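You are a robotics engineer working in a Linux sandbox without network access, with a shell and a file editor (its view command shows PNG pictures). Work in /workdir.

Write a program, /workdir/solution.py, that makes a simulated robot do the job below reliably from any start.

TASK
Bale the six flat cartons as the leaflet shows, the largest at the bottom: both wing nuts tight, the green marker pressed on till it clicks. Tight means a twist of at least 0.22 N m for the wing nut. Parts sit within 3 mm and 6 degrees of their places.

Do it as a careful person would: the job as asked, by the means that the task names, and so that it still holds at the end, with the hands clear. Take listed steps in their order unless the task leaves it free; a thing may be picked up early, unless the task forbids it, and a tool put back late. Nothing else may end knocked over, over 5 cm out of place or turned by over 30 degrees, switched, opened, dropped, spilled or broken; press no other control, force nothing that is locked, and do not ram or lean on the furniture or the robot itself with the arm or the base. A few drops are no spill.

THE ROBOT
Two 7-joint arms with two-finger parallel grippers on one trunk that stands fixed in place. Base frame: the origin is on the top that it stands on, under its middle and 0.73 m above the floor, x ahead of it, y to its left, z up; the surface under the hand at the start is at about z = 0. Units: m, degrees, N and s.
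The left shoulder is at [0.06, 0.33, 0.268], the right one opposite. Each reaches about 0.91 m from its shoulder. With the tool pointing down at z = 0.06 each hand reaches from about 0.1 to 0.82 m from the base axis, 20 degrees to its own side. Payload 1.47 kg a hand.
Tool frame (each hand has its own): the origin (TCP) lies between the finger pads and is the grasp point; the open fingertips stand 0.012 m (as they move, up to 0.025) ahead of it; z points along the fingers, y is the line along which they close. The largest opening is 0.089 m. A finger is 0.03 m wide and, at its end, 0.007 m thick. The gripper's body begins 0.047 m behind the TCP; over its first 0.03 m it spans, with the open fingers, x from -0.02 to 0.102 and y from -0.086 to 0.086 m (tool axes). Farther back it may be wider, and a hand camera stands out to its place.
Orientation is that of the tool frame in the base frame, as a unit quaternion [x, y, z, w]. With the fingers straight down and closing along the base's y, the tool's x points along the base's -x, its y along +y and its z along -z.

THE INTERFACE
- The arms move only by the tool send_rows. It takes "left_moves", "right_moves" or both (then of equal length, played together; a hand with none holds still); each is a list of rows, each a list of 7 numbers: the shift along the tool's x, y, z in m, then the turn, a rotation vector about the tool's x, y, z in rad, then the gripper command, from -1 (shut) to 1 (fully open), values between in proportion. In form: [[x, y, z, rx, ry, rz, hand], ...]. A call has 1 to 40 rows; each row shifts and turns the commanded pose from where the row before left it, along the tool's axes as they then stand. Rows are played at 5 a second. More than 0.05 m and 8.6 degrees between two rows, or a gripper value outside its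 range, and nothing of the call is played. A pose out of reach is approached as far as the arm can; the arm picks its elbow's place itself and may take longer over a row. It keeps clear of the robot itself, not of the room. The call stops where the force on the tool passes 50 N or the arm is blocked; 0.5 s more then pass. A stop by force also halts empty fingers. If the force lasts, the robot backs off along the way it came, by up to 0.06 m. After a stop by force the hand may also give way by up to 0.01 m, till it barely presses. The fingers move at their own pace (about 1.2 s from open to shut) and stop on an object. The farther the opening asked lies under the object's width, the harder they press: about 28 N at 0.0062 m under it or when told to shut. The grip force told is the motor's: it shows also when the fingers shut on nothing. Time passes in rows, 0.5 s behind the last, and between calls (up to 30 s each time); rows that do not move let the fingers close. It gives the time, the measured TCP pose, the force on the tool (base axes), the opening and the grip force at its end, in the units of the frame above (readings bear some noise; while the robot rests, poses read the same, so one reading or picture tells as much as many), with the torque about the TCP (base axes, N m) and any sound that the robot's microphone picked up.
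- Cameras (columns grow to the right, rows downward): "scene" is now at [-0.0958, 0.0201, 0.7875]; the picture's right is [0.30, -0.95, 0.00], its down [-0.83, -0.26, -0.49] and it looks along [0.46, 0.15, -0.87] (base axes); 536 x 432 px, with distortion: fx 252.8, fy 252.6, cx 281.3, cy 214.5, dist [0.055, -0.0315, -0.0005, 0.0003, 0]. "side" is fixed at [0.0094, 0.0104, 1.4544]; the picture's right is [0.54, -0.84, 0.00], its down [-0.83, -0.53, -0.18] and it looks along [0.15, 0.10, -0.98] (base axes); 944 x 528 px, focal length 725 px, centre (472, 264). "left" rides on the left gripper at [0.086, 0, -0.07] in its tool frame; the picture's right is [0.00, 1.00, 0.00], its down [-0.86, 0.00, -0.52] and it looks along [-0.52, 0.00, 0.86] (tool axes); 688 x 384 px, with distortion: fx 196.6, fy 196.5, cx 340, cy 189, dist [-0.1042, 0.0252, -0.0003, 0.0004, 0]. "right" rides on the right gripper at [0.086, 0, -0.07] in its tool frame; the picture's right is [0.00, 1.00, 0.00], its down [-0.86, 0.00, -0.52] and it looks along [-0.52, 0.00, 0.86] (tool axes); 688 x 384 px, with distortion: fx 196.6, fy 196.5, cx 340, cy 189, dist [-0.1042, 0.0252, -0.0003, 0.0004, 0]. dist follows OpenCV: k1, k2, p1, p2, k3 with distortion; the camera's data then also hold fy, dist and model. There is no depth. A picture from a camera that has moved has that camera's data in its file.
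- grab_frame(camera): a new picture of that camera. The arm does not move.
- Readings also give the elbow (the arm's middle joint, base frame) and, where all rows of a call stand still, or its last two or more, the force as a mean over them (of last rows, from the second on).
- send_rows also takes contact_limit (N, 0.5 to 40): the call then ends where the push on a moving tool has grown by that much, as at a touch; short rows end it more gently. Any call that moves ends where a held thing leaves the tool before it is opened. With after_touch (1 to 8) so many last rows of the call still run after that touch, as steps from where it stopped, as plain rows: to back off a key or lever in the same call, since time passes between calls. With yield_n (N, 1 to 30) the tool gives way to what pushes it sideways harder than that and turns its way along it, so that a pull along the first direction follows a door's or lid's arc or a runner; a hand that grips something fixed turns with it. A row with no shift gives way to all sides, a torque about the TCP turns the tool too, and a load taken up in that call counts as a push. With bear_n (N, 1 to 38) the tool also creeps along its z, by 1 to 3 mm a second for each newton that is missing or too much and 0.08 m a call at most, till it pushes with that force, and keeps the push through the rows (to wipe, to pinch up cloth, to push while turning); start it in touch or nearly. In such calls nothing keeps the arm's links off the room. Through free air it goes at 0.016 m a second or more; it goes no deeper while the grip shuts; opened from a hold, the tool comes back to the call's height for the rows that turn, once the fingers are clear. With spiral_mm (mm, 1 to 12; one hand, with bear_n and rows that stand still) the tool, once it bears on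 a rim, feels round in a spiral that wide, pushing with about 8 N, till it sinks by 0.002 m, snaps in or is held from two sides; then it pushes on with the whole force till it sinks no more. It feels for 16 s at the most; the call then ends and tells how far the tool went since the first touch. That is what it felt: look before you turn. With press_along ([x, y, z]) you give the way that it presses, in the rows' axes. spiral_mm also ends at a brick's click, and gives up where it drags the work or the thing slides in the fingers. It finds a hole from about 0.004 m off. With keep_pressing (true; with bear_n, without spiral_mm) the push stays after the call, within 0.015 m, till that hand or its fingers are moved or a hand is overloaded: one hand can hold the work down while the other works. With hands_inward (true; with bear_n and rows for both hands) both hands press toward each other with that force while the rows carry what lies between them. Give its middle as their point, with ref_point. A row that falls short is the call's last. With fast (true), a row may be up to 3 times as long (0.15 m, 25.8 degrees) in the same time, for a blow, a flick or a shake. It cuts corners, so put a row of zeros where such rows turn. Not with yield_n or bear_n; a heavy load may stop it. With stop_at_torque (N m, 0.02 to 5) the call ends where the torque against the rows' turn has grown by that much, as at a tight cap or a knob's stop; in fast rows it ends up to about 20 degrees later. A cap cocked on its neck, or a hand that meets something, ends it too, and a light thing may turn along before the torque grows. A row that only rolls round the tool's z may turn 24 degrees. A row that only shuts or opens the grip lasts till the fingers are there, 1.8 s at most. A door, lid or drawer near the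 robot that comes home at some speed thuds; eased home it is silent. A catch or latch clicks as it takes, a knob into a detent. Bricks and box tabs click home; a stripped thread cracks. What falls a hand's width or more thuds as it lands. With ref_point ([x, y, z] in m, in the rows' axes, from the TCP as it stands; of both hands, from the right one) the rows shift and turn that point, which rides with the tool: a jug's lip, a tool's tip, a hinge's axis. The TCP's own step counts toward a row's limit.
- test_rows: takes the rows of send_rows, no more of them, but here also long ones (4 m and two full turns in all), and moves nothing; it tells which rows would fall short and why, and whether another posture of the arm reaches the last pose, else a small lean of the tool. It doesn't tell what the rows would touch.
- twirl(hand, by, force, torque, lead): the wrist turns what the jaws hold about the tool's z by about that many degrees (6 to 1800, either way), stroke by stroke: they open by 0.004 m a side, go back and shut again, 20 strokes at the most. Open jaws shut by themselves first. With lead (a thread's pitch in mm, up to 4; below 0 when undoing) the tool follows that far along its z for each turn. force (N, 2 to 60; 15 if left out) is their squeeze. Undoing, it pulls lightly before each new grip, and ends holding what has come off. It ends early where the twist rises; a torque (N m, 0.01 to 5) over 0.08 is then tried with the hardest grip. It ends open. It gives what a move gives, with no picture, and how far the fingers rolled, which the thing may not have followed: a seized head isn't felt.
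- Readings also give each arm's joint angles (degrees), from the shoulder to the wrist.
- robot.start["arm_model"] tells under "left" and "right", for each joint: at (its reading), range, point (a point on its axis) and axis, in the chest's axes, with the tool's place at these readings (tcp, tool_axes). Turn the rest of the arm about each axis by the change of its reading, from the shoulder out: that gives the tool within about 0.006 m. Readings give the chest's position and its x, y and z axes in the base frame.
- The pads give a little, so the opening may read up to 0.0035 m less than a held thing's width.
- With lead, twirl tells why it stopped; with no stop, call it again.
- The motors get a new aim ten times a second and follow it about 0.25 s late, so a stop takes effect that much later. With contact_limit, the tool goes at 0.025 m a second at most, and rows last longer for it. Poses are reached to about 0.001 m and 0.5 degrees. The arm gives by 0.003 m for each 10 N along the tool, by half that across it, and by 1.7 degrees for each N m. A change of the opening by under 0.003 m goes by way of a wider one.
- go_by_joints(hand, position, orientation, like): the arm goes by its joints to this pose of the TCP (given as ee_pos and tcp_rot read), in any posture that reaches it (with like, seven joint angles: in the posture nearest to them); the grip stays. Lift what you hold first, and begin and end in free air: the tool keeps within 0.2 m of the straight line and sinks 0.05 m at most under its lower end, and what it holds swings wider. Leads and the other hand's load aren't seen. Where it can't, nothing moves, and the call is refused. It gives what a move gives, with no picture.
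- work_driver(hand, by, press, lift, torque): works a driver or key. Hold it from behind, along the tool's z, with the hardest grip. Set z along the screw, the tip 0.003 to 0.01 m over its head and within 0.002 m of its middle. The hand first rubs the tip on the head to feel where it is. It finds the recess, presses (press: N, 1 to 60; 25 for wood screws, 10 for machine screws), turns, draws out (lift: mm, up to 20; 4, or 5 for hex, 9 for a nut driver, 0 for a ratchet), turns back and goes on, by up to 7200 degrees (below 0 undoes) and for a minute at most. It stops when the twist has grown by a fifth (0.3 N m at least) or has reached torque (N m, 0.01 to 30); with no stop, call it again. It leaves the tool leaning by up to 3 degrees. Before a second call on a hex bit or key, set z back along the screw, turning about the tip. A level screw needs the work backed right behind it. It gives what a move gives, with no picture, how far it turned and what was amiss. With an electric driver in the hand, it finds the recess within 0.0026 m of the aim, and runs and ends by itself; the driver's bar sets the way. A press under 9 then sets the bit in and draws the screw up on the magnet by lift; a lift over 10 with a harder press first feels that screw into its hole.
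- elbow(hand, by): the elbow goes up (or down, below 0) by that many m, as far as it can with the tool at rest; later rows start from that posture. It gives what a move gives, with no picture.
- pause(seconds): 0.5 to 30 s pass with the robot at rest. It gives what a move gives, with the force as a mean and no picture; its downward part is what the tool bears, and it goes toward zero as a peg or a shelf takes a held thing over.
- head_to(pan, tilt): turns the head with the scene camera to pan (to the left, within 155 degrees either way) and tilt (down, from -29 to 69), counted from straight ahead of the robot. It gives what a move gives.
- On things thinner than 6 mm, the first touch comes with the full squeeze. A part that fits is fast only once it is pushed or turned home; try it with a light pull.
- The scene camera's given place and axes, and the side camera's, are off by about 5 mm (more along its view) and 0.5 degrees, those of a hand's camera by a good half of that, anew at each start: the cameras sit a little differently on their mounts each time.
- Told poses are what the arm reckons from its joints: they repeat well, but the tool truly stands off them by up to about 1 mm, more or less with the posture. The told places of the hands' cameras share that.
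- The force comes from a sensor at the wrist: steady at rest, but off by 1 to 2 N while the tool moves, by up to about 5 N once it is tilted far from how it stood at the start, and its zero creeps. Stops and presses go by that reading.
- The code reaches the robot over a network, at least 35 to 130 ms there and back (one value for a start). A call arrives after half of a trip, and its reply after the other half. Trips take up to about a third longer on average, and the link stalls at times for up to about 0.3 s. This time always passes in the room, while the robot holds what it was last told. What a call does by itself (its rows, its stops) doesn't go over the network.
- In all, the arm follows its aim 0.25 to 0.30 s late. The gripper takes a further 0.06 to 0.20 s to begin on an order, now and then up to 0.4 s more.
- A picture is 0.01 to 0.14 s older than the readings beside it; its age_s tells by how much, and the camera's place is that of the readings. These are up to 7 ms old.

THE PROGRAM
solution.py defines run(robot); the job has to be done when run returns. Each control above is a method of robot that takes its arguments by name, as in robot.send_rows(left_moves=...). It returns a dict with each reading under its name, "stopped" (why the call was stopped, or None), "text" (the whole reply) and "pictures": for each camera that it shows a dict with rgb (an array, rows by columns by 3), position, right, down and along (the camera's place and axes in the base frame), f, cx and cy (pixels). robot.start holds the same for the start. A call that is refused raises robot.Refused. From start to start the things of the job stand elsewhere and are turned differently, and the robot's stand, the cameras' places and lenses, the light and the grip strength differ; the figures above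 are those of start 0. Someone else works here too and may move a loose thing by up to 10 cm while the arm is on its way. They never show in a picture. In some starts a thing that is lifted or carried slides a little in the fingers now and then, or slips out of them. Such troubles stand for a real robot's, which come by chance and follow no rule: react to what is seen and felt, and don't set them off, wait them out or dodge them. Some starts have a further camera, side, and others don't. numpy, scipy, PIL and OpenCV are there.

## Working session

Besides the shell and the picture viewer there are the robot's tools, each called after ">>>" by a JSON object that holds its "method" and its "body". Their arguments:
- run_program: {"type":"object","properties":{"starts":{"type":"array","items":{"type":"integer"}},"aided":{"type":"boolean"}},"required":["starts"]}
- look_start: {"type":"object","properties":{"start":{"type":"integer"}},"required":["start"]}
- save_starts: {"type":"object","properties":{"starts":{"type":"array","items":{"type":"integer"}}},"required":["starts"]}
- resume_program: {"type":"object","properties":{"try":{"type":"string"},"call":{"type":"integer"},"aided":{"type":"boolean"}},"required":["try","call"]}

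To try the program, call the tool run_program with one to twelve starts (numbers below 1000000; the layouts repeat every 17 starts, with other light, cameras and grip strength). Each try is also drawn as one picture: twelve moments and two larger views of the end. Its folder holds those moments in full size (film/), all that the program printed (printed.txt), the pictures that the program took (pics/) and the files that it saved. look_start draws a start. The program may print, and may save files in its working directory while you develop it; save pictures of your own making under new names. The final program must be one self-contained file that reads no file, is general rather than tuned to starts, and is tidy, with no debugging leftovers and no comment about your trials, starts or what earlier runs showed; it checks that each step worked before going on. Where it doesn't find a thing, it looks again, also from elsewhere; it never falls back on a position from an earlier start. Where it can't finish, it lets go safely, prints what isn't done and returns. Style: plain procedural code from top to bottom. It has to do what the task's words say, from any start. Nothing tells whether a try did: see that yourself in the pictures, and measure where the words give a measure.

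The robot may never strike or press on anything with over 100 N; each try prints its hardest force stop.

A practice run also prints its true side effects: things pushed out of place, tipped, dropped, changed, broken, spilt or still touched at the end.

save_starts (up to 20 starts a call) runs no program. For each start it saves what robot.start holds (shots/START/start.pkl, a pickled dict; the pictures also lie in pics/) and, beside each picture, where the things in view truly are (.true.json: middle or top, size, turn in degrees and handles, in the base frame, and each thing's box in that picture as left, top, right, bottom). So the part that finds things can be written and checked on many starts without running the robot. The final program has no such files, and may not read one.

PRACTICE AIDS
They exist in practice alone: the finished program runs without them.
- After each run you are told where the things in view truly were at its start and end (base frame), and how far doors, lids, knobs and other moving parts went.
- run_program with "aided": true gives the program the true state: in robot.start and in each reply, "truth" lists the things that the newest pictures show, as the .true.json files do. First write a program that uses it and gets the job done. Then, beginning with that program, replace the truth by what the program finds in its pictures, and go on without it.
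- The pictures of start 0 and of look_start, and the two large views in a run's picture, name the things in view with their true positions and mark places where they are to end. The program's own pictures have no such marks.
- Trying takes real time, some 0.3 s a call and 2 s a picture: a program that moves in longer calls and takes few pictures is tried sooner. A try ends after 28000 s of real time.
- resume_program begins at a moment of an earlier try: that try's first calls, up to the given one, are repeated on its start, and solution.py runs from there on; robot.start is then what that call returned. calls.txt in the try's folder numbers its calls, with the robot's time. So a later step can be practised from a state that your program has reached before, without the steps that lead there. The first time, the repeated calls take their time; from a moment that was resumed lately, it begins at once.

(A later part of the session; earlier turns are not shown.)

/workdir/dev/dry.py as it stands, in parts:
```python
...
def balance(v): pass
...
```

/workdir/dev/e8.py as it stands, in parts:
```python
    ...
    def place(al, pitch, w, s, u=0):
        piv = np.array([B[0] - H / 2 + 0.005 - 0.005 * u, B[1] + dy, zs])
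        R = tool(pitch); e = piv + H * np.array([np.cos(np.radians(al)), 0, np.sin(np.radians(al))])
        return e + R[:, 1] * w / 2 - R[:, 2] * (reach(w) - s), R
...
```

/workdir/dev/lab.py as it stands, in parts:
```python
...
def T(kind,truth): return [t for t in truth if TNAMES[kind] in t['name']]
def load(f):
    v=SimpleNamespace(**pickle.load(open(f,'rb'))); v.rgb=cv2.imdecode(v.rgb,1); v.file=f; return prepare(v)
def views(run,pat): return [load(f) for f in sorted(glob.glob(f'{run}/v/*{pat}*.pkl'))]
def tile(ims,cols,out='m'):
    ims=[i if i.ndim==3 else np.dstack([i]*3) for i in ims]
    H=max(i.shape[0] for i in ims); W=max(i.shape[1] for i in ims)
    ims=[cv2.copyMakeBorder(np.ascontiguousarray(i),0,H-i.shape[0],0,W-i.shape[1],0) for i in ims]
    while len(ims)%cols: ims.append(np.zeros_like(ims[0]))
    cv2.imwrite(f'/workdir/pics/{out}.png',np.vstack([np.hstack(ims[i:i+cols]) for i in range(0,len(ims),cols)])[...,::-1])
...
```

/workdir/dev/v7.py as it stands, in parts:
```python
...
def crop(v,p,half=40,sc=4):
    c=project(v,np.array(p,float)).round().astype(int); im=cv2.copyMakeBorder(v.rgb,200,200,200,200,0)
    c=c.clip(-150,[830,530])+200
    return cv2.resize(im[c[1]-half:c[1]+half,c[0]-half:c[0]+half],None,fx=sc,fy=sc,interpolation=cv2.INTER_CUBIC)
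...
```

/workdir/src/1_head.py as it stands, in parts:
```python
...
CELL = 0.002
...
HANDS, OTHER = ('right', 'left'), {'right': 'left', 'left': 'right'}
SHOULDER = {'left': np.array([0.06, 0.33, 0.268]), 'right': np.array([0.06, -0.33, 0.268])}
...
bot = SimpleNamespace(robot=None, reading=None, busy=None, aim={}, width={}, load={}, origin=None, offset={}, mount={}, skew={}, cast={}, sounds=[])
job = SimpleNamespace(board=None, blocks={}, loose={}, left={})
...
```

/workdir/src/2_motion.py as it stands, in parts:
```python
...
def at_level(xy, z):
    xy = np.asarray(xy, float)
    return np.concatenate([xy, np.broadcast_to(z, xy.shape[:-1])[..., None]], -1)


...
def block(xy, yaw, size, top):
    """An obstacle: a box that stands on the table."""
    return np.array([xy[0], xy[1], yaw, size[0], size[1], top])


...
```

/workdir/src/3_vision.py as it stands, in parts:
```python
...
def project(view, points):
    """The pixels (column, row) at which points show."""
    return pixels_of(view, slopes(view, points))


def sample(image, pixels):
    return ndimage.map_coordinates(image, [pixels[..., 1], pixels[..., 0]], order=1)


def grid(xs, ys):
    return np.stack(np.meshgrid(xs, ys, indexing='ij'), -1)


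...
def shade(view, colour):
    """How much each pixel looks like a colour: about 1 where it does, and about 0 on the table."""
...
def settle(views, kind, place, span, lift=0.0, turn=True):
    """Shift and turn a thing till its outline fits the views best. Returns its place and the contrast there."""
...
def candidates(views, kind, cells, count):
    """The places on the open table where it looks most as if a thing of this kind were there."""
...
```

```bash
cd /workdir && cat dev/wrap.py dev/quick.py dev/lab.py dev/build.sh dev/t7.py dev/v7.py dev/lg.sh; tail -5 solution.py
```

```text
# ================= DEV WRAPPER (not part of the final program) =================
import pickle, functools, traceback, time, os
np.set_printoptions(precision=4, suppress=True, linewidth=220)
DEV = SimpleNamespace(log=open('log.txt', 'w'), truth=[], n=0, tag='x', calls=0, stack=[], events=[])
def L(*a):
    print(f"{DEV.calls:4d} {bot.reading['clock'] if bot.reading else 0:7.1f}", '  ' * len(DEV.stack), *a, file=DEV.log, flush=True)
TNAMES = {'post': 'guide post', 'bar': 'press bar', 'nut': 'wing nut', 'marker': 'bale marker', 'large': 'large flat', 'medium': 'medium flat', 'small': 'small flat', 'leaflet': 'leaflet'}
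def T(kind, truth=None):
    return [t for t in (DEV.truth if truth is None else truth) if TNAMES[kind] in t['name']]
def nearest(kind, p):
    ts = T(kind)
    return min(ts, key=lambda t: np.linalg.norm(np.array(t['centre'][:len(p)]) - p)) if ts else None
def brief(t):
    return t and (t['centre'], t['yaw'], t['tilt'])
def measured_of(r, h):
    old = bot.reading; bot.reading = r; m = measured(h)[3:].round().astype(int).tolist(); bot.reading = old; return m
class Spy:
    def __init__(self, robot): self.r = robot; self.Refused = robot.Refused; self.start = robot.start
    def __getattr__(self, name):
        def call(**kw):
            r = getattr(self.r, name)(**kw); DEV.calls += 1
            t = r.get('truth')
            if t is not None: DEV.truth = t['things'] if isinstance(t, dict) else t
            if name == 'test_rows' and 'every row is in reach' not in r['text']: L('TEST', r['text'][:160].replace('\n', ' '))
            if name in ('send_rows', 'go_by_joints', 'elbow'):
                h = kw.get('hand') or ('left' if 'left_moves' in kw else 'right')
                opt = {k: v for k, v in kw.items() if not k.endswith('moves') and name == 'send_rows'}
                heard = [l for l in r['text'].split('\n') if l.startswith('heard')]
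                L('.', h[0], len(kw.get(h + '_moves', [])), opt or (name if name != 'send_rows' else ''), r[h + '_ee_pos'], 'a', measured_of(r, h), 'w', r[h + '_opening'], 'F', r[h + '_contact_force'], 'Mz', r[h + '_moment'][2], 'J', np.round(r[h + '_joint angles']).astype(int).tolist(), (r['stopped'] or '')[:75].replace('stopped in ', '').replace('the force on the tool changed', 'TOUCH'), heard or '')
                short = [l for l in r['text'].split('\n') if 'short' in l]
                if short: L('SHORT', short); DEV.events.append((DEV.calls, short[0][:200]))
                if heard or (r['stopped'] and not any(k in r['stopped'] for k in ('changed by', 'torque grew', 'it sank'))):
                    DEV.events.append((DEV.calls, '/'.join(DEV.stack[1:3]), (r['stopped'] or '').split(':')[1][:30] if r['stopped'] else '', *heard))
            return r
        return call
def traced(name, show=True):
    f = globals()[name]
    @functools.wraps(f)
    def g(*a, **k):
        args = ' '.join(str(x) for x in a if isinstance(x, (str, float, int, tuple)) or (isinstance(x, np.ndarray) and x.size < 7))
        L('>', name, args); DEV.stack.append(name + ':' + ''.join(x for x in a if isinstance(x, str)))
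        try:
            r = f(*a, **k)
        except Exception as e:
            DEV.stack.pop(); L('!', name, repr(e)); raise
        DEV.stack.pop()
        if show and r is not None: L('<', name, r)
        return r
    globals()[name] = g
_look = look
def look(hand):
    v = _look(hand); DEV.n += 1
    tag = DEV.stack[-1].replace(':', '_') if DEV.stack else 'x'
    d = {k: x for k, x in vars(v).items() if k not in ('light', 'tint', 'free', 'shades')}; d.update(truth=DEV.truth, mount=bot.mount[hand].copy(), offset=bot.offset[hand].copy(), skew=bot.skew[hand].copy(), cast=dict(bot.cast), board=job.board, opening=opening(hand), stack=list(DEV.stack), call=DEV.calls)
    d['rgb'] = cv2.imencode('.png', v.rgb)[1]
    os.makedirs('v', exist_ok=True); pickle.dump(d, open(f'v/{DEV.n:03d}_{tag}.pkl', 'wb')); v.truth = DEV.truth
    L('look', DEV.n, tag)
    return v
def tplace(t): return np.array([*t['centre'][:2], t['yaw']])
def event(*a): DEV.events.append((DEV.calls, *a)); L('EVENT', *a)
def versus(kind, p, truth=None):
    ts = T(kind, truth)
    if not ts: return None
    d = min((p - tplace(t) for t in ts), key=lambda d: np.hypot(*d[:2]))
    return np.r_[d[:2] * 1000, wrap(d[2], 180) * (kind not in ('post', 'marker'))].round(1)
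_locate, _held, _off, _stock, _approach = locate, held, off_centre, take_stock, approach
def locate(kind, view, place):
    r = _locate(kind, view, place); e = None if r is None else versus(kind, r)
    L('truth', brief(nearest(kind, place[:2])), 'score %.2f' % settle([view], kind, place, 0.012)[1], 'err', e)
    if r is None: event('not at place', kind, place[:2].round(3).tolist(), brief(nearest(kind, place[:2])))
    elif e is not None and np.hypot(*e[:2]) > (8 if kind in CARTONS else 4): event('locate err', kind, e.tolist())
    return r
def held(kind, view, drop):
    t = nearest(kind, view.place[:3])
    if t: L('truth held', brief(t), np.r_[turned(np.array(t['centre'][:2]) - view.place[:2], -view.place[3]), t['foot_top_z'][0] - view.place[2] + drop] * 1000, round(wrap(t['yaw'] - view.place[3], 180), 1))
    return _held(kind, view, drop)
def off_centre(kind, level, view):
    ts = [t for t in T(kind) if np.linalg.norm(tplace(t)[:2] - job.board[:2]) < 0.12]
    if ts: t = max(ts, key=lambda t: t['centre'][2]); L('truth', brief(t), (tplace(t)[:2] - job.board[:2].round(2) - [0.005 * np.sign(job.board[0] - job.board[0].round(2)), 0]) * 1000)
    return _off(kind, level, view)
def take_stock(table, rack):
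    _stock(table, rack); truth = [t for v in table + rack for t in v.truth]
    L('board', job.board, 'offsets', {h: bot.offset[h] + bot.skew[h] for h in HANDS}, 'leaflets', [b[:3] for b in job.blocks.get('leaflet', [])[::6]], brief((T('leaflet', truth) or [None])[0]))
    for kind in job.left:
        es = [versus(kind, p, truth) for p in job.loose[kind]]; L('stock', kind, job.loose[kind], es)
        if len(es) < job.left[kind] or any(e is not None and np.hypot(*e[:2]) > (30 if kind in CARTONS else 8) for e in es): event('stock', kind, [None if e is None else e.tolist() for e in es])
def approach(options):
    o = _approach(options); L('chose', o.hand, o.spots[-1], o.width, 'room %.4f' % clearance(o.spots, hand_points(o.hand, o.width), o.skip), 'strain %.2f' % max(strain(o.hand, p) for p in o.spots))
    return o
for _n in ('calibrate', 'set_post', 'lay_carton', 'square_carton', 'push_edge', 'set_bar', 'start_nut', 'tighten', 'set_marker', 'take', 'fit', 'locate', 'held', 'off_centre', 'search', 'put_back', 'bale'):
    if _n in globals(): traced(_n)
_run = run
def run(robot):
    try:
        _run(Spy(robot))
    except Exception as e:
        print(traceback.format_exc(), file=DEV.log, flush=True); print('EXC', repr(e)[:200], DEV.calls)
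    print('calls', DEV.calls, 'cpu %.0f' % time.process_time(), 'events', DEV.events)

# ---- dev: set the job up from the truth, without calibration
def truth_ready():
    for hand in HANDS:
        raise_elbow(hand, spot(PARK[hand], HIGH, bearing(hand, PARK[hand]) + 180))
    t = bot.robot.start['truth']; ts = list(t['things'] if isinstance(t, dict) else t)
    vs = views_from('right', -90, [np.array([0.35, -0.1])]) + views_from('left', 90, [np.array([0.35, 0.33])])
    balance(vs)
    ts = list({(t['name'], tuple(np.round(np.array(t['centre']) / 0.004))): t for t in ts + [t for v in vs for t in v.truth]}.values())
    fix_board([*(np.mean([t['centre'][:2] for t in T('post', ts)], 0) + [0.07, 0.285]), 0])
    job.blocks['holder'] = [block(job.board[:2] - [0.07, 0.285], 0, (0.09, 0.09), 0.022)]
    t = (T('leaflet', ts) or [dict(centre=[0.6, job.board[1]], yaw=-90)])[0]; out = heading(t['yaw'] + 90)
    job.blocks['leaflet'] = [block(np.array(t['centre'][:2]) + out * (k * 0.17 / 6 / 2), t['yaw'] + 90, (0.193 - k * 0.17 / 6, 0.42), 0.265 * (k + 1) / 6) for k in range(6)]
    for kind in job.left:
        remember(kind, [tplace(t) * [1, 1, kind not in ('post', 'marker')] for t in T(kind, ts)][:WANTED[kind][0]])
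    for kind, ys in dict(small=(.206, .274), medium=(.24, .342), large=(.301, .366)).items():
        remember(kind, [job.board + [0, y, 0] for y in ys])
        job.blocks['rack'] += [block(p, 0, (0.11, 0.036), RACK_TOP) for p in job.loose[kind]]
import pickle,glob,sys,os,time,json
exec(''.join(open(f).read() for f in sorted(glob.glob('/workdir/src/*.py'))))
np.set_printoptions(precision=3,suppress=True,linewidth=200)
for h in HANDS: bot.mount[h]=np.zeros(6); bot.offset[h]=np.zeros(3); bot.skew[h]=np.zeros(3)
TNAMES = {'post': 'guide post', 'bar': 'press bar', 'nut': 'wing nut', 'marker': 'bale marker', 'large': 'large flat', 'medium': 'medium flat', 'small': 'small flat', 'leaflet': 'leaflet'}
def T(kind,truth): return [t for t in truth if TNAMES[kind] in t['name']]
def load(f):
    v=SimpleNamespace(**pickle.load(open(f,'rb'))); v.rgb=cv2.imdecode(v.rgb,1); v.file=f; return prepare(v)
def views(run,pat): return [load(f) for f in sorted(glob.glob(f'{run}/v/*{pat}*.pkl'))]
def tile(ims,cols,out='m'):
    ims=[i if i.ndim==3 else np.dstack([i]*3) for i in ims]
    H=max(i.shape[0] for i in ims); W=max(i.shape[1] for i in ims)
    ims=[cv2.copyMakeBorder(np.ascontiguousarray(i),0,H-i.shape[0],0,W-i.shape[1],0) for i in ims]
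    while len(ims)%cols: ims.append(np.zeros_like(ims[0]))
    cv2.imwrite(f'/workdir/pics/{out}.png',np.vstack([np.hstack(ims[i:i+cols]) for i in range(0,len(ims),cols)])[...,::-1])
def poly(im,v,pts,col=(255,0,255),sc=1,closed=True):
    pts=np.asarray(pts,float); q=np.vstack([np.linspace(a,b,12) for a,b in zip(pts,np.roll(pts,-1,0))][:None if closed else -1])
    cv2.polylines(im,[np.round(((project(v,q)+.5)*sc-.5)*16).astype(np.int32)],False,col,1,cv2.LINE_AA,4)
def drawblock(im,v,b,col=(255,0,255),sc=1):
    c=b[:2]+turned(np.array([[1,1],[1,-1],[-1,-1],[-1,1]])*b[3:5]/2,b[2])
    poly(im,v,at_level(c,0),col,sc); poly(im,v,at_level(c,b[5]),col,sc)
    for p in c: poly(im,v,[[*p,0],[*p,b[5]]],col,sc)
RUNS=sorted(glob.glob('/workdir/runs/026_*'))+sorted(glob.glob('/workdir/runs/025_*'))
def alltruth(vs): return list({(t['name'],tuple(np.round(np.array(t['centre'])/0.004))):t for v in vs for t in v.truth}.values())
def boardof(tr): return np.r_[np.mean([t['centre'][:2] for t in T('post',tr)],0)+[.07,.285],0]

def tplace(t,k):
    p=np.array([*t['centre'][:2],t['yaw']])
    if k=='leaflet': p[2]+=90; p[:2]-=0.0765*heading(p[2])
    if k=='large' and abs(t['tilt']-92)<1.5: p[1]-=0.003
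    return p
def setup(r,cal=True):
    for h in HANDS: bot.mount[h]=np.zeros(6); bot.offset[h]=np.zeros(3)
    vs=views(r,'survey')[:5]; rk=views(r,'rack')[:3]; tr=alltruth(vs+rk); B=boardof(tr); balance(vs); job.blocks.clear()
    job.blocks['robot']=[block(xy, 0, (0.11, 0.11), 0.3) for xy in (*SHOULDER.values(), (0, 0))]; job.blocks['wall']=[block((B[0]+.52,0),0,(0.2,3),1)]
    fix_board(B+[0.003,-0.002,0.3]); bs={}
    if cal:
        for h in HANDS:
            cv=views(r,'calibrate_'+h); bot.offset[h]=cv[0].offset*[0,0,1]; bs[h]=(fit_mount(h,cv+[v for v in vs+rk if v.hand==h])-B,0)
        for h in HANDS: bot.offset[h][:2]=bs[h][0][:2]
    fix_board(B)
    return vs,rk,tr,B,bs
#!/bin/bash
# build.sh [final|dev|stub] [extra.py]
cd /workdir; cat src/*.py > solution.py
[ "$1" = final ] && exit
python - "$@" <<'PY'
import sys
w=open('dev/wrap.py').read()
if sys.argv[1]=='stub': w=w.replace('#STUBS',open('dev/stubs.py').read())
if len(sys.argv)>2: w+=open(sys.argv[2]).read()
open('solution.py','a').write(w)
PY
python -c "import ast;ast.parse(open('solution.py').read())"
exec(open('/workdir/dev/lab.py').read())
def restore(v):
    bot.mount[v.hand]=v.mount; bot.offset[v.hand]=v.offset; bot.cast.update(v.cast); job.board=v.board
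if __name__=='__main__':
  ims=[]
  for r in sys.argv[1:]:
    for v in views('/workdir/runs/'+r,'square'):
        restore(v); k=v.file.split('carton_')[1][:-4]
        B=np.r_[.315 if job.board[0]>.29 else .265, round(job.board[1]/.05)*.05,0]
        t=max([t for t in T(k,v.truth) if t['tilt']<20],key=lambda t:t['centre'][2]); d=(np.array(t['centre'][:2])-B[:2])*1000
        lev=BOARD_TOP+round((t['centre'][2]-.0235)/CARTON_THICK)*CARTON_THICK
        o=off_centre(k,lev,v)*1000; a=np.array([o[0],o[1:].mean()])
        b,s=settle([v],'board',job.board,0.004); db=(b-job.board)*[1000,1000,1]
        print(r[-2:],v.hand[0],k[:3],d.round(1),'abs',(a-d).round(1),'board',db.round(1),'%.2f'%s,'rel',(a-db[:2]-d).round(1))
        if len(ims)<2: ims.append(cv2.resize(v.rgb,None,fx=1.5,fy=1.5))
  tile(ims,1)
exec(open('/workdir/dev/lab.py').read())
def crop(v,p,half=40,sc=4):
    c=project(v,np.array(p,float)).round().astype(int); im=cv2.copyMakeBorder(v.rgb,200,200,200,200,0)
    c=c.clip(-150,[830,530])+200
    return cv2.resize(im[c[1]-half:c[1]+half,c[0]-half:c[0]+half],None,fx=sc,fy=sc,interpolation=cv2.INTER_CUBIC)
if __name__=='__main__':
  ims=[]
  for r in ('031_start2','031_start0','031_start5'):
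    for v in views('/workdir/runs/'+r,''):
        for k in ('post','nut','marker'):
            for t in T(k,v.truth):
                d=np.linalg.norm(np.array(t['centre'])-v.position)
                if (t['tilt']>15 and d<.42) or (k=='marker' and d<.2 and r[-1]!='5'): ims.append(crop(v,t['centre'])); print(r,v.file[-20:],t) 
  tile(ims[:12],4)
#!/bin/bash
# lg.sh run from to  : compact log lines
awk -v a=$2 -v b=$3 '$1>=a && $1<=b' /workdir/runs/$1/log.txt | sed -E 's/ +/ /g; s/ J \[[^]]*\]//; s/\{.contact_limit.: ([0-9]+)\}/c\1/; s/\{.bear_n.: ([0-9]+), .press_along.: \[[^]]*\]/{bear \1/; s/.stop_at_torque.: /T/; s/the torque grew by/TQ/' | cut -c1-${4:-190}
        if ts:
            DEV.seen.append(np.array(ts[0]['centre']))
            try: around('stray_' + kind, np.array(ts[0]['centre']))
            except Trouble as e: event(str(e))
DEV.seen = []
```

>>> {"method": "run_program", "body": {"starts": [29,30,31,32], "aided": true}}

```text
start 29: the program ran to its end; ended at 98 s after 52 calls; force stops 0; side effects: none; picture: runs/032_start29/film.png
truly, at the start (base frame, m): guide post middle [0.221, -0.061, 0.043], turned 90.0 degrees; guide post middle [0.269, -0.061, 0.043], turned 90.0 degrees; guide post middle [0.221, -0.109, 0.043], turned 90.0 degrees; guide post middle [0.269, -0.109, 0.043], turned 90.0 degrees; large flat carton middle [0.315, 0.572, 0.098], turned 0.0 degrees; large flat carton middle [0.315, 0.504, 0.098], turned 0.0 degrees; medium flat carton middle [0.315, 0.542, 0.086], turned 0.0 degrees; medium flat carton middle [0.315, 0.44, 0.086], turned 0.0 degrees; small flat carton middle [0.315, 0.474, 0.073], turned 0.0 degrees; small flat carton middle [0.315, 0.406, 0.073], turned 0.0 degrees;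 press bar middle [0.108, 0.113, 0.014], turned -96.0 degrees; wing nut middle [0.404, -0.077, 0.012], turned 10.0 degrees; wing nut middle [0.302, -0.18, 0.012], turned 45.0 degrees; bale marker middle [0.602, -0.091, 0.009], turned 88.0 degrees; leaflet middle [0.601, 0.224, 0.133], turned -90.0 degrees
truly, at the end (base frame, m): guide post middle [0.221, -0.061, 0.043], turned 90.0 degrees; guide post middle [0.269, -0.061, 0.043], turned 90.0 degrees; guide post middle [0.221, -0.109, 0.043], turned 90.0 degrees; guide post middle [0.269, -0.109, 0.043], turned 90.0 degrees; large flat carton middle [0.315, 0.572, 0.098], turned 0.0 degrees; large flat carton middle [0.315, 0.504, 0.098], turned 0.0 degrees; medium flat carton middle [0.315, 0.542, 0.086], turned 0.0 degrees; medium flat carton middle [0.315, 0.44, 0.086], turned 0.0 degrees; small flat carton middle [0.315, 0.474, 0.073], turned 0.0 degrees; small flat carton middle [0.315, 0.406, 0.073], turned 0.0 degrees; press bar middle [0.108, 0.113, 0.014], turned -96.0 degrees; wing nut middle [0.404, -0.077, 0.012], turned 10.0 degrees; wing nut middle [0.302, -0.18, 0.012], turned 45.0 degrees; bale marker middle [0.602, -0.091, 0.009], turned 88.0 degrees; green return box left side middle [0.22, -0.582, 0.002], turned to -0.0 degrees (shut 90.0, open 0.0); green return box left back ear middle [0.22, -0.494, 0.002], turned to 0.0 degrees (shut 90.0, open 0.0)
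truly, parts that move: green return box left back ear turns from 90 (shut) to 0 (open) degrees: 0 at the start, 0 to 0 on the way, 0 at the end; green return box lid flap turns from 90 (shut) to 0 (open) degrees: -0 at the start, -0 to -0 on the way, -0 at the end; green return box lid turns from 90 (shut) to 0 (open) degrees: -0 at the start, -0 to -0 on the way, -0 at the end; green return box left side turns from 90 (shut) to 0 (open) degrees: -0 at the start, -0 to -0 on the way, -0 at the end; green return box right lid wing turns from 90 (shut) to 0 (open) degrees: 0 at the start, 0 to 0 on the way, 0 at the end; green return box left lid wing turns from 90 (shut) to 0 (open) degrees: 0 at the start, 0 to 0 on the way, 0 at the end
Not finished: the board was not found
EXC Trouble('the board was not found') 52
calls 52 cpu 13 events []

start 30: the program ran to its end; ended at 369 s after 210 calls; force stops 0; side effects: none; picture: runs/032_start30/film.png
truly, at the start (base frame, m): guide post middle [0.221, -0.061, 0.043], turned 90.0 degrees; guide post middle [0.269, -0.061, 0.043], turned 90.0 degrees; guide post middle [0.221, -0.109, 0.043], turned 90.0 degrees; guide post middle [0.269, -0.109, 0.043], turned 90.0 degrees; large flat carton middle [0.315, 0.572, 0.098], turned 0.0 degrees; large flat carton middle [0.315, 0.504, 0.098], turned 0.0 degrees; medium flat carton middle [0.315, 0.542, 0.086], turned 0.0 degrees; medium flat carton middle [0.315, 0.44, 0.086], turned 0.0 degrees; small flat carton middle [0.315, 0.474, 0.073], turned 0.0 degrees; small flat carton middle [0.315, 0.406, 0.073], turned 0.0 degrees; press bar middle [0.364, 0.017, 0.014], turned 5.0 degrees; wing nut middle [0.349, -0.158, 0.012], turned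 151.0 degrees; wing nut middle [0.445, -0.057, 0.012], turned 1.0 degrees; bale marker middle [0.523, -0.108, 0.009], turned -81.0 degrees; leaflet middle [0.617, 0.224, 0.133], turned -91.0 degrees
truly, at the end (base frame, m): guide post middle [0.28, 0.179, 0.028], turned 15.0 degrees; guide post middle [0.421, -0.055, 0.008], turned 47.0 degrees; guide post middle [0.221, -0.109, 0.043], turned 90.0 degrees; guide post middle [0.269, -0.109, 0.043], turned 90.0 degrees; large flat carton middle [0.315, 0.572, 0.098], turned 0.0 degrees; large flat carton middle [0.315, 0.504, 0.098], turned 0.0 degrees; medium flat carton middle [0.315, 0.542, 0.086], turned 0.0 degrees; medium flat carton middle [0.315, 0.44, 0.086], turned 0.0 degrees; small flat carton middle [0.315, 0.474, 0.073], turned 0.0 degrees; small flat carton middle [0.315, 0.406, 0.073], turned 0.0 degrees; press bar middle [0.364, 0.017, 0.014], turned 5.0 degrees; wing nut middle [0.276, 0.312, 0.029], turned -132.0 degrees; wing nut middle [0.147, 0.18, 0.009], turned -123.0 degrees; bale marker middle [0.416, 0.043, 0.024], turned -65.0 degrees; green return box left side middle [0.22, -0.582, 0.002], turned to -0.0 degrees (shut 90.0, open 0.0); green return box left back ear middle [0.22, -0.494, 0.002], turned to 0.0 degrees (shut 90.0, open 0.0)
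truly, parts that move: green return box left side turns from 90 (shut) to 0 (open) degrees: -0 at the start, -0 to -0 on the way, -0 at the end; green return box left back ear turns from 90 (shut) to 0 (open) degrees: 0 at the start, 0 to 0 on the way, 0 at the end; green return box lid flap turns from 90 (shut) to 0 (open) degrees: -0 at the start, -0 to -0 on the way, -0 at the end; green return box lid turns from 90 (shut) to 0 (open) degrees: -0 at the start, -0 to -0 on the way, -0 at the end; green return box right lid wing turns from 90 (shut) to 0 (open) degrees: 0 at the start, 0 to 0 on the way, 0 at the end; green return box left lid wing turns from 90 (shut) to 0 (open) degrees: 0 at the start, 0 to 0 on the way, 0 at the end
calls 210 cpu 36 events [(85, '', '', 'heard: thud'), (90, 'nut', [(([0.147, 0.18, 0.009], -123.0, 90), [-0.007, 0.025])]), (90, 'no hand can get there'), (102, '', '', 'heard: thud'), (107, 'nut', [(([0.276, 0.312, 0.029], -132.0, 90), [0.013, 0.045])]), (137, 'marker', [(([0.416, 0.043, 0.024], -65.0, 26), [0.008, 0.04])]), (163, '', '', 'heard: thud'), (168, 'post', [(([0.28, 0.179, 0.028], 15.0, 90), [0.018, 0.038])]), (192, '', '', 'heard: thud, thud'), (197, 'post', [(([0.421, -0.055, 0.008], 47.0, 90), [-0.003, 0.019])])]

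start 31: the program ran to its end; ended at 350 s after 200 calls; force stops 0; side effects: none; picture: runs/032_start31/film.png
truly, at the start (base frame, m): guide post middle [0.221, -0.161, 0.043], turned 90.0 degrees; guide post middle [0.269, -0.161, 0.043], turned 90.0 degrees; guide post middle [0.221, -0.209, 0.043], turned 90.0 degrees; guide post middle [0.269, -0.209, 0.043], turned 90.0 degrees; large flat carton middle [0.315, 0.472, 0.098], turned 0.0 degrees; large flat carton middle [0.315, 0.404, 0.098], turned 0.0 degrees; medium flat carton middle [0.315, 0.442, 0.086], turned 0.0 degrees; medium flat carton middle [0.315, 0.34, 0.086], turned 0.0 degrees; small flat carton middle [0.315, 0.374, 0.073], turned 0.0 degrees; small flat carton middle [0.315, 0.306, 0.073], turned 0.0 degrees; press bar middle [0.33, -0.081, 0.014], turned 2.0 degrees; wing nut middle [0.373, -0.272, 0.012], turned 171.0 degrees; wing nut middle [0.442, -0.168, 0.012], turned 5.0 degrees; bale marker middle [0.44, -0.224, 0.009], turned 84.0 degrees; leaflet middle [0.608, 0.09, 0.133], turned -90.0 degrees
truly, at the end (base frame, m): guide post middle [0.221, -0.161, 0.043], turned 90.0 degrees; guide post middle [0.238, -0.125, 0.008], turned 80.0 degrees; guide post middle [0.221, -0.209, 0.043], turned 90.0 degrees; guide post middle [0.005, 0.072, 0.008], turned 61.0 degrees; large flat carton middle [0.315, 0.472, 0.098], turned 0.0 degrees; large flat carton middle [0.315, 0.404, 0.098], turned 0.0 degrees; medium flat carton middle [0.315, 0.442, 0.086], turned 0.0 degrees; medium flat carton middle [0.315, 0.34, 0.086], turned 0.0 degrees; small flat carton middle [0.315, 0.374, 0.073], turned 0.0 degrees; small flat carton middle [0.315,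 0.306, 0.073], turned 0.0 degrees; press bar middle [0.33, -0.081, 0.014], turned 2.0 degrees; wing nut middle [0.085, 0.102, 0.009], turned -140.0 degrees; wing nut middle [0.367, 0.173, 0.029], turned 143.0 degrees; bale marker middle [0.365, 0.068, 0.029], turned 8.0 degrees; green return box left back ear middle [0.22, -0.594, 0.002], turned to 0.0 degrees (shut 90.0, open 0.0); green return box left lid wing middle [0.232, -0.503, 0.002], turned to 0.0 degrees (shut 90.0, open 0.0)
truly, parts that move: green return box left back ear turns from 90 (shut) to 0 (open) degrees: 0 at the start, 0 to 0 on the way, 0 at the end; green return box left lid wing turns from 90 (shut) to 0 (open) degrees: 0 at the start, 0 to 0 on the way, 0 at the end; green return box lid flap turns from 90 (shut) to 0 (open) degrees: -0 at the start, -0 to -0 on the way, -0 at the end; green return box lid turns from 90 (shut) to 0 (open) degrees: -0 at the start, -0 to -0 on the way, -0 at the end; green return box right lid wing turns from 90 (shut) to 0 (open) degrees: 0 at the start, 0 to 0 on the way, 0 at the end
calls 200 cpu 35 events [(83, '', '', 'heard: thud'), (88, 'nut', [(([0.085, 0.102, 0.009], -140.0, 90), [-0.007, 0.025])]), (88, 'no hand can get there'), (100, '', '', 'heard: thud'), (105, 'nut', [(([0.367, 0.173, 0.029], 143.0, 90), [0.013, 0.045])]), (137, 'marker', [(([0.365, 0.068, 0.029], 8.0, 180), [0.02, 0.038])]), (168, 'post', [(([0.005, 0.072, 0.008], 61.0, 90), [-0.003, 0.019])]), (168, 'no hand can get there'), (186, 'post', [(([0.238, -0.125, 0.008], 80.0, 90), [-0.003, 0.019])])]

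start 32: the program ran to its end; ended at 432 s after 234 calls; force stops 0; side effects: none; picture: runs/032_start32/film.png
truly, at the start (base frame, m): guide post middle [0.221, 0.039, 0.043], turned 90.0 degrees; guide post middle [0.269, 0.039, 0.043], turned 90.0 degrees; guide post middle [0.221, -0.009, 0.043], turned 90.0 degrees; guide post middle [0.269, -0.009, 0.043], turned 90.0 degrees; large flat carton middle [0.315, 0.672, 0.098], turned 0.0 degrees; large flat carton middle [0.315, 0.604, 0.098], turned 0.0 degrees; medium flat carton middle [0.315, 0.642, 0.086], turned 0.0 degrees; medium flat carton middle [0.315, 0.54, 0.086], turned 0.0 degrees; small flat carton middle [0.315, 0.574, 0.073], turned 0.0 degrees; small flat carton middle [0.315, 0.506, 0.073], turned 0.0 degrees; press bar middle [0.297, 0.099, 0.014], turned -6.0 degrees; wing nut middle [0.337, -0.036, 0.012], turned 66.0 degrees; wing nut middle [0.482, 0.063, 0.012], turned 91.0 degrees; bale marker middle [0.605, -0.004, 0.009], turned -135.0 degrees; leaflet middle [0.618, 0.279, 0.133], turned -91.0 degrees; green return box lid flap middle [0.33, -0.225, 0.002], turned to -0.0 degrees (shut 90.0, open 0.0)
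truly, at the end (base frame, m): guide post middle [0.221, 0.039, 0.043], turned 90.0 degrees; guide post middle [0.244, 0.189, 0.028], turned -21.0 degrees; guide post middle [0.221, -0.009, 0.043], turned 90.0 degrees; guide post middle [0.207, 0.31, 0.028], turned 173.0 degrees; large flat carton middle [0.315, 0.672, 0.098], turned 0.0 degrees; large flat carton middle [0.315, 0.604, 0.098], turned 0.0 degrees; medium flat carton middle [0.315, 0.642, 0.086], turned 0.0 degrees; medium flat carton middle [0.315, 0.54, 0.086], turned 0.0 degrees; small flat carton middle [0.315, 0.574, 0.073], turned 0.0 degrees; small flat carton middle [0.315, 0.506, 0.073], turned 0.0 degrees; press bar middle [0.297, 0.099, 0.014], turned -6.0 degrees; wing nut middle [0.298, 0.303, 0.029], turned -7.0 degrees; wing nut middle [0.269, 0.32, 0.03], turned 53.0 degrees; bale marker middle [0.356, 0.264, 0.029], turned 100.0 degrees; green return box left front ear middle [0.22, -0.569, 0.002], turned to -0.0 degrees (shut 90.0, open 0.0); green return box front wall middle [0.33, -0.572, 0.002], turned to -0.0 degrees (shut 90.0, open 0.0)
truly, parts that move: green return box lid flap turns from 90 (shut) to 0 (open) degrees: -0 at the start, -0 to -0 on the way, -0 at the end; green return box left front ear turns from 90 (shut) to 0 (open) degrees: -0 at the start, -0 to -0 on the way, -0 at the end; green return box front wall turns from 90 (shut) to 0 (open) degrees: -0 at the start, -0 to -0 on the way, -0 at the end; green return box lid turns from 90 (shut) to 0 (open) degrees: -0 at the start, -0 to -0 on the way, -0 at the end; green return box left lid wing turns from 90 (shut) to 0 (open) degrees: 0 at the start, 0 to 0 on the way, 0 at the end
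calls 234 cpu 61 events [(84, 'not at place', 'nut', [0.336, -0.036], ([0.324, 0.05, 0.012], 58.0, 0)), (121, '', '', 'heard: thud'), (126, 'nut', [(([0.283, 0.309, 0.032], 53.0, 180), [0.02, 0.043])]), (152, '', '', 'heard: thud'), (157, 'nut', [(([0.298, 0.303, 0.029], -7.0, 90), [0.013, 0.045]), (([0.269, 0.32, 0.03], 53.0, 90), [0.02, 0.039])]), (189, 'marker', [(([0.356, 0.264, 0.029], 100.0, 0), [0.02, 0.038])]), (191, 'no hand can get there'), (209, 'post', [(([0.231, 0.283, 0.028], -174.0, 90), [0.017, 0.039])]), (209, 'no hand can get there'), (227, 'stray_post', ' the arm was blocked (forearm '), (227, 'post', 'the arm was held up on its way'), (229, 'stray_post', '', 'heard: thud'), (231, 'post', [(([0.244, 0.189, 0.028], -21.0, 90), [0.018, 0.037]), (([0.207, 0.31, 0.028], 173.0, 90), [0.017, 0.039])]), (233, 'no hand can get there')]
```

```bash
cd /workdir && cat > dev/v8.py <<'E'
exec(open('/workdir/dev/lab.py').read())
vs=views('/workdir/runs/'+sys.argv[1],'')[:5]
balance(vs); print(bot.cast)
ims=[]
for v in (vs[1],vs[2],vs[3]):
    ims+= [v.rgb,(shade(v,'wood').clip(-.5,1.5)*127+64).astype(np.uint8)]
tile(ims,2)
job.blocks={'robot':[block(xy, 0, (0.11, 0.11), 0.3) for xy in (*SHOULDER.values(), (0, 0))]}
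cells = grid(np.arange(0, 0.75, CELL), np.arange(-0.55, 0.55, CELL))
for p in candidates(vs,'board',cells,4): print(p, settle(vs,'board',p,0.008))
E
python dev/v8.py 032_start29
```

```text
{'right': array([ 0.109, -0.189], dtype=float32), 'left': array([-0.17 ,  0.174], dtype=float32)}
[0.118 0.404 0.   ] (array([0.126, 0.397, 5.4  ]), np.float64(0.05769648225976903))
[0.63  0.404 0.   ] (array([0.621, 0.402, 1.3  ]), np.float64(0.06936713179877277))
[ 0.6   -0.132  0.   ] (array([ 0.596, -0.131, -0.4  ]), np.float64(0.14628454519962253))
[ 0.174 -0.136  0.   ] (array([ 0.165, -0.119,  0.2  ]), np.float64(0.08838807606970712))
```

View /workdir/pics/m.png

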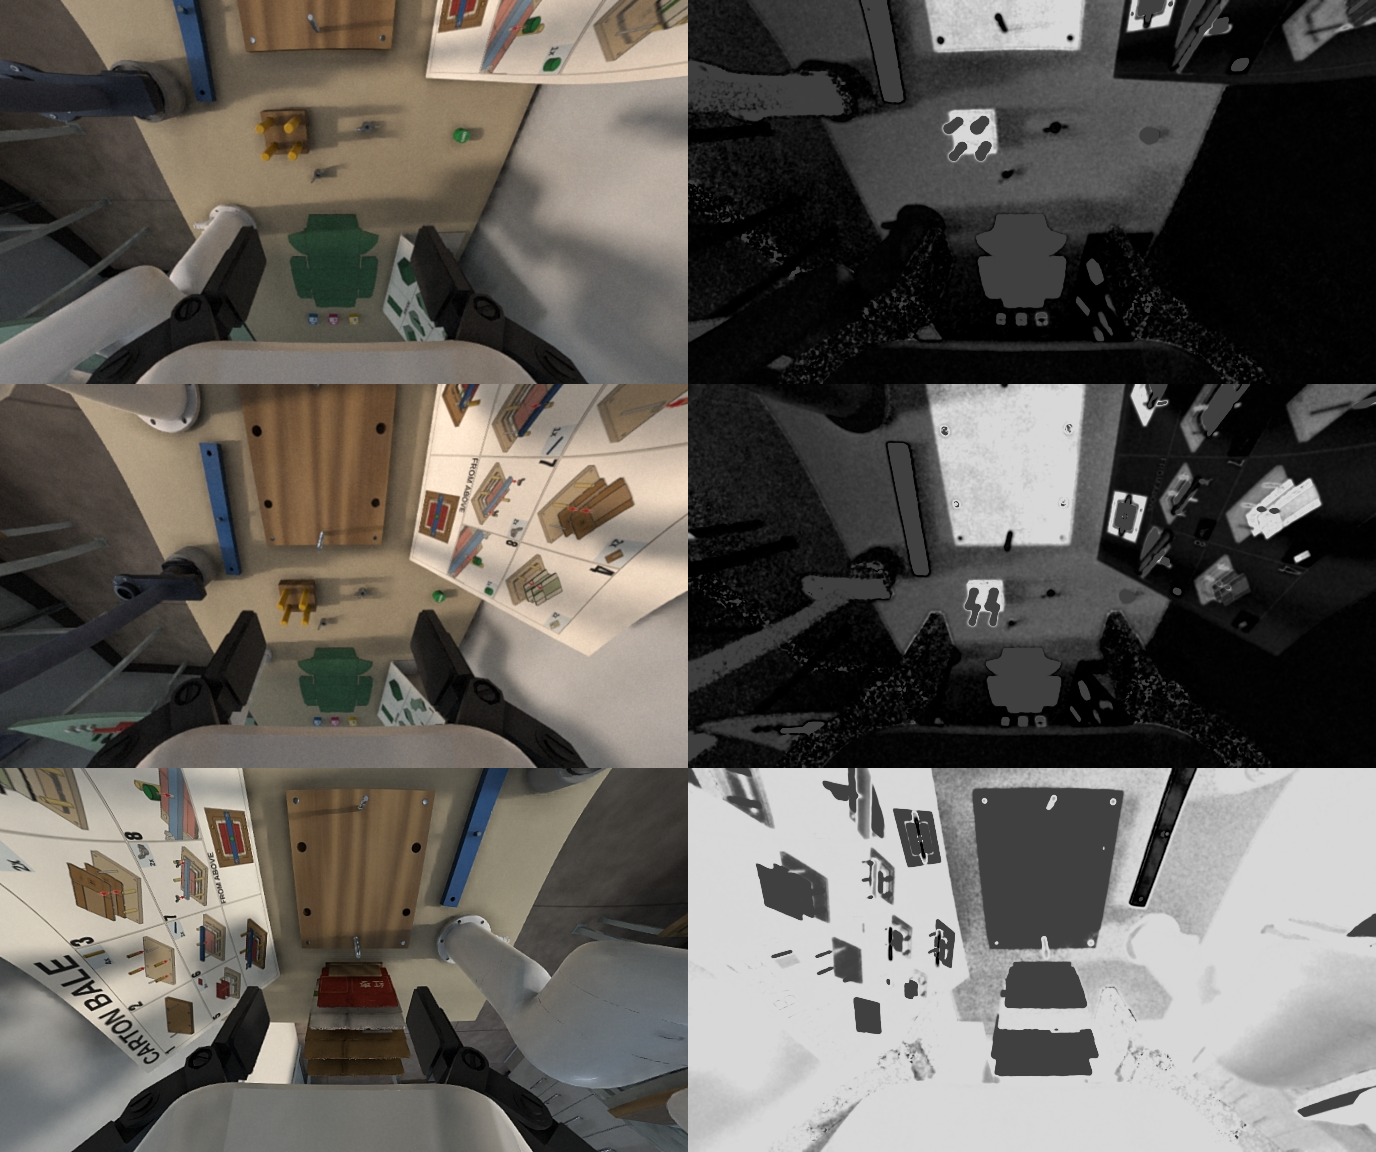

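```bash
cd /workdir && cat > dev/t11.py <<'E'
exec(open('/workdir/dev/lab.py').read())
def bal2(views):
    strip = at_level(grid(np.arange(0.07, 0.145, 0.005), np.arange(-0.24, 0.24, 0.005)).reshape(-1, 2), 0); out={}
    for hand in HANDS:
        tints = []
        for view in views:
            pixels = project(view, strip)
            columns, rows = pixels[sample(view.free, pixels) > 0.99].astype(int).T
            tints += [view.tint[rows, columns]] if view.hand == hand else []
        t=np.vstack(tints); w=t[t[:,0]>t[:,1]]
        out[hand] = (np.median(w, 0),len(w),len(t))
    return out
for r in sorted(glob.glob('/workdir/runs/02[5-9]*')+glob.glob('/workdir/runs/03*')):
    fs=sorted(glob.glob(r+'/v/*.pkl'))[:5]
    if len(fs)<5: continue
    vs=[load(f) for f in fs]
    if not all(v.place[2]>.25 for v in vs): continue
    try: balance(vs)
    except Exception as e: print(r,e); continue
    o=bal2(vs); print(r[-11:],*[(bot.cast[h].round(2).tolist(),(o[h][0]-bot.cast[h]).round(2).tolist(),o[h][1:]) for h in HANDS])
E
python dev/t11.py | sed -E 's/([0-9]\.[0-9]{2})[0-9]+/\1/g'
cat > dev/v9.py <<'E'
exec(open('/workdir/dev/v7.py').read().split('if __name__')[0])
ims=[]
for r in sys.argv[1:]:
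    for v in views('/workdir/runs/'+r,'stray'):
        k=v.file.split('stray_')[1][:-4]
        t=min(T(k,v.truth),key=lambda t:np.linalg.norm(np.array(t['centre'][:2])-v.place[:2]))
        ims.append(crop(v,t['centre'],40,3)); print(r,v.file[-20:],t['centre'],t['yaw'],t['tilt'],t['size'])
tile(ims,6)
E
python dev/v9.py 032_start30 032_start31 032_start32
```

```text
025_start11 ([0.05, -0.12], [0.0, 0.0], (2736, 2736)) ([0.03, -0.11], [0.0, 0.0], (645, 645))
/025_start2 ([0.09, -0.12], [0.0, -0.0], (2415, 2765)) ([0.03, -0.10], [0.0, 0.0], (659, 659))
/025_start6 ([0.09, -0.15], [0.0, -0.00], (1986, 2809)) ([0.05, -0.10], [0.0, -0.0], (603, 645))
026_start17 ([0.05, -0.15], [0.0, -0.0], (2583, 2742)) ([0.07, -0.15], [0.0, 0.0], (645, 645))
026_start18 ([0.05, -0.15], [0.0, 0.0], (2735, 2735)) ([0.0, -0.11], [0.0, 0.0], (645, 645))
026_start19 ([0.05, -0.10], [0.0, -0.0], (2437, 2785)) ([0.03, -0.15], [0.0, 0.0], (645, 645))
026_start20 ([0.01, -0.12], [0.0, -0.0], (2639, 2768)) ([0.01, -0.10], [0.0, 0.0], (645, 645))
026_start21 ([0.03, -0.10], [0.0, -0.0], (2763, 2765)) ([-0.01, -0.07], [0.0, 0.0], (645, 645))
026_start22 ([0.07, -0.17], [0.0, 0.0], (2746, 2746)) ([0.07, -0.18], [0.0, 0.0], (655, 655))
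026_start23 ([0.0, -0.10], [0.00, -0.00], (1873, 2773)) ([0.03, -0.12], [0.0, -0.0], (614, 645))
026_start24 ([0.09, -0.12], [0.0, 0.0], (2711, 2711)) ([0.03, -0.07], [0.0, 0.0], (645, 645))
026_start25 ([0.10, -0.17], [0.0, 0.0], (2749, 2749)) ([0.07, -0.15], [0.0, 0.0], (645, 645))
026_start26 ([0.05, -0.15], [0.0, 0.0], (2772, 2772)) ([0.03, -0.17], [0.0, 0.0], (645, 645))
026_start27 ([0.02, -0.10], [0.0, -0.0], (2671, 2792)) ([0.10, -0.15], [0.0, 0.0], (656, 656))
026_start28 ([0.03, -0.14], [0.0, 0.0], (2763, 2763)) ([0.09, -0.15], [0.0, 0.0], (645, 645))
/029_start0 ([-0.01, -0.10], [0.0, -0.0], (2568, 2756)) ([0.05, -0.15], [0.0, 0.0], (645, 645))
/029_start1 ([0.07, -0.18], [0.0, 0.0], (2791, 2791)) ([0.02, -0.18], [0.0, 0.0], (645, 645))
/030_start1 ([0.07, -0.18], [0.0, 0.0], (2780, 2780)) ([0.02, -0.18], [0.0, 0.0], (645, 645))
/030_start3 ([0.09, -0.18], [0.0, -0.0], (2649, 2739)) ([0.07, -0.20], [0.0, 0.0], (645, 645))
/030_start4 ([0.10, -0.18], [0.0, 0.0], (2751, 2751)) ([0.05, -0.12], [0.0, 0.0], (645, 645))
032_start29 ([0.10, -0.18], [0.0, -0.00], (2027, 2768)) ([-0.17, 0.17], [0.20, -0.31], (269, 645))
032_start30 ([0.09, -0.15], [0.0, 0.0], (2746, 2746)) ([0.10, -0.17], [0.0, 0.0], (645, 645))
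032_start31 ([0.05, -0.15], [0.0, 0.0], (2733, 2733)) ([0.05, -0.12], [0.0, 0.0], (645, 645))
032_start32 ([0.05, -0.10], [0.0, 0.0], (2774, 2774)) ([0.01, -0.05], [0.0, 0.0], (645, 645))
032_start30 /v/021_stray_nut.pkl [0.276, 0.312, 0.029] -132.0 90 [0.046, 0.019, 0.023]
032_start30 /v/022_stray_nut.pkl [0.276, 0.312, 0.029] -132.0 90 [0.046, 0.019, 0.023]
032_start30 /v/023_stray_nut.pkl [0.276, 0.312, 0.029] -132.0 90 [0.046, 0.019, 0.023]
032_start30 026_stray_marker.pkl [0.416, 0.043, 0.024] -65.0 26 [0.028, 0.028, 0.018]
032_start30 027_stray_marker.pkl [0.416, 0.043, 0.024] -65.0 26 [0.028, 0.028, 0.018]
032_start30 028_stray_marker.pkl [0.416, 0.043, 0.024] -65.0 26 [0.028, 0.028, 0.018]
032_start30 v/031_stray_post.pkl [0.28, 0.179, 0.028] 15.0 90 [0.016, 0.016, 0.08]
032_start30 v/032_stray_post.pkl [0.28, 0.179, 0.028] 15.0 90 [0.016, 0.016, 0.08]
032_start30 v/033_stray_post.pkl [0.28, 0.179, 0.028] 15.0 90 [0.016, 0.016, 0.08]
032_start30 v/036_stray_post.pkl [0.421, -0.055, 0.008] 47.0 90 [0.016, 0.016, 0.08]
032_start30 v/037_stray_post.pkl [0.421, -0.055, 0.008] 47.0 90 [0.016, 0.016, 0.08]
032_start30 v/038_stray_post.pkl [0.421, -0.055, 0.008] 47.0 90 [0.016, 0.016, 0.08]
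032_start31 /v/021_stray_nut.pkl [0.367, 0.173, 0.029] 143.0 90 [0.046, 0.019, 0.023]
032_start31 /v/022_stray_nut.pkl [0.367, 0.173, 0.029] 143.0 90 [0.046, 0.019, 0.023]
032_start31 /v/023_stray_nut.pkl [0.367, 0.173, 0.029] 143.0 90 [0.046, 0.019, 0.023]
032_start31 026_stray_marker.pkl [0.365, 0.068, 0.029] 8.0 180 [0.028, 0.028, 0.018]
032_start31 027_stray_marker.pkl [0.365, 0.068, 0.029] 8.0 180 [0.028, 0.028, 0.018]
032_start31 028_stray_marker.pkl [0.365, 0.068, 0.029] 8.0 180 [0.028, 0.028, 0.018]
032_start31 v/033_stray_post.pkl [0.238, -0.125, 0.008] 80.0 90 [0.016, 0.016, 0.08]
032_start31 v/034_stray_post.pkl [0.238, -0.125, 0.008] 80.0 90 [0.016, 0.016, 0.08]
032_start31 v/035_stray_post.pkl [0.238, -0.125, 0.008] 80.0 90 [0.016, 0.016, 0.08]
032_start32 /v/029_stray_nut.pkl [0.283, 0.309, 0.032] 53.0 180 [0.046, 0.019, 0.023]
032_start32 /v/030_stray_nut.pkl [0.283, 0.309, 0.032] 53.0 180 [0.046, 0.019, 0.023]
032_start32 /v/031_stray_nut.pkl [0.283, 0.309, 0.032] 53.0 180 [0.046, 0.019, 0.023]
032_start32 /v/034_stray_nut.pkl [0.298, 0.303, 0.029] -7.0 90 [0.046, 0.019, 0.023]
032_start32 /v/035_stray_nut.pkl [0.298, 0.303, 0.029] -7.0 90 [0.046, 0.019, 0.023]
032_start32 /v/036_stray_nut.pkl [0.298, 0.303, 0.029] -7.0 90 [0.046, 0.019, 0.023]
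```

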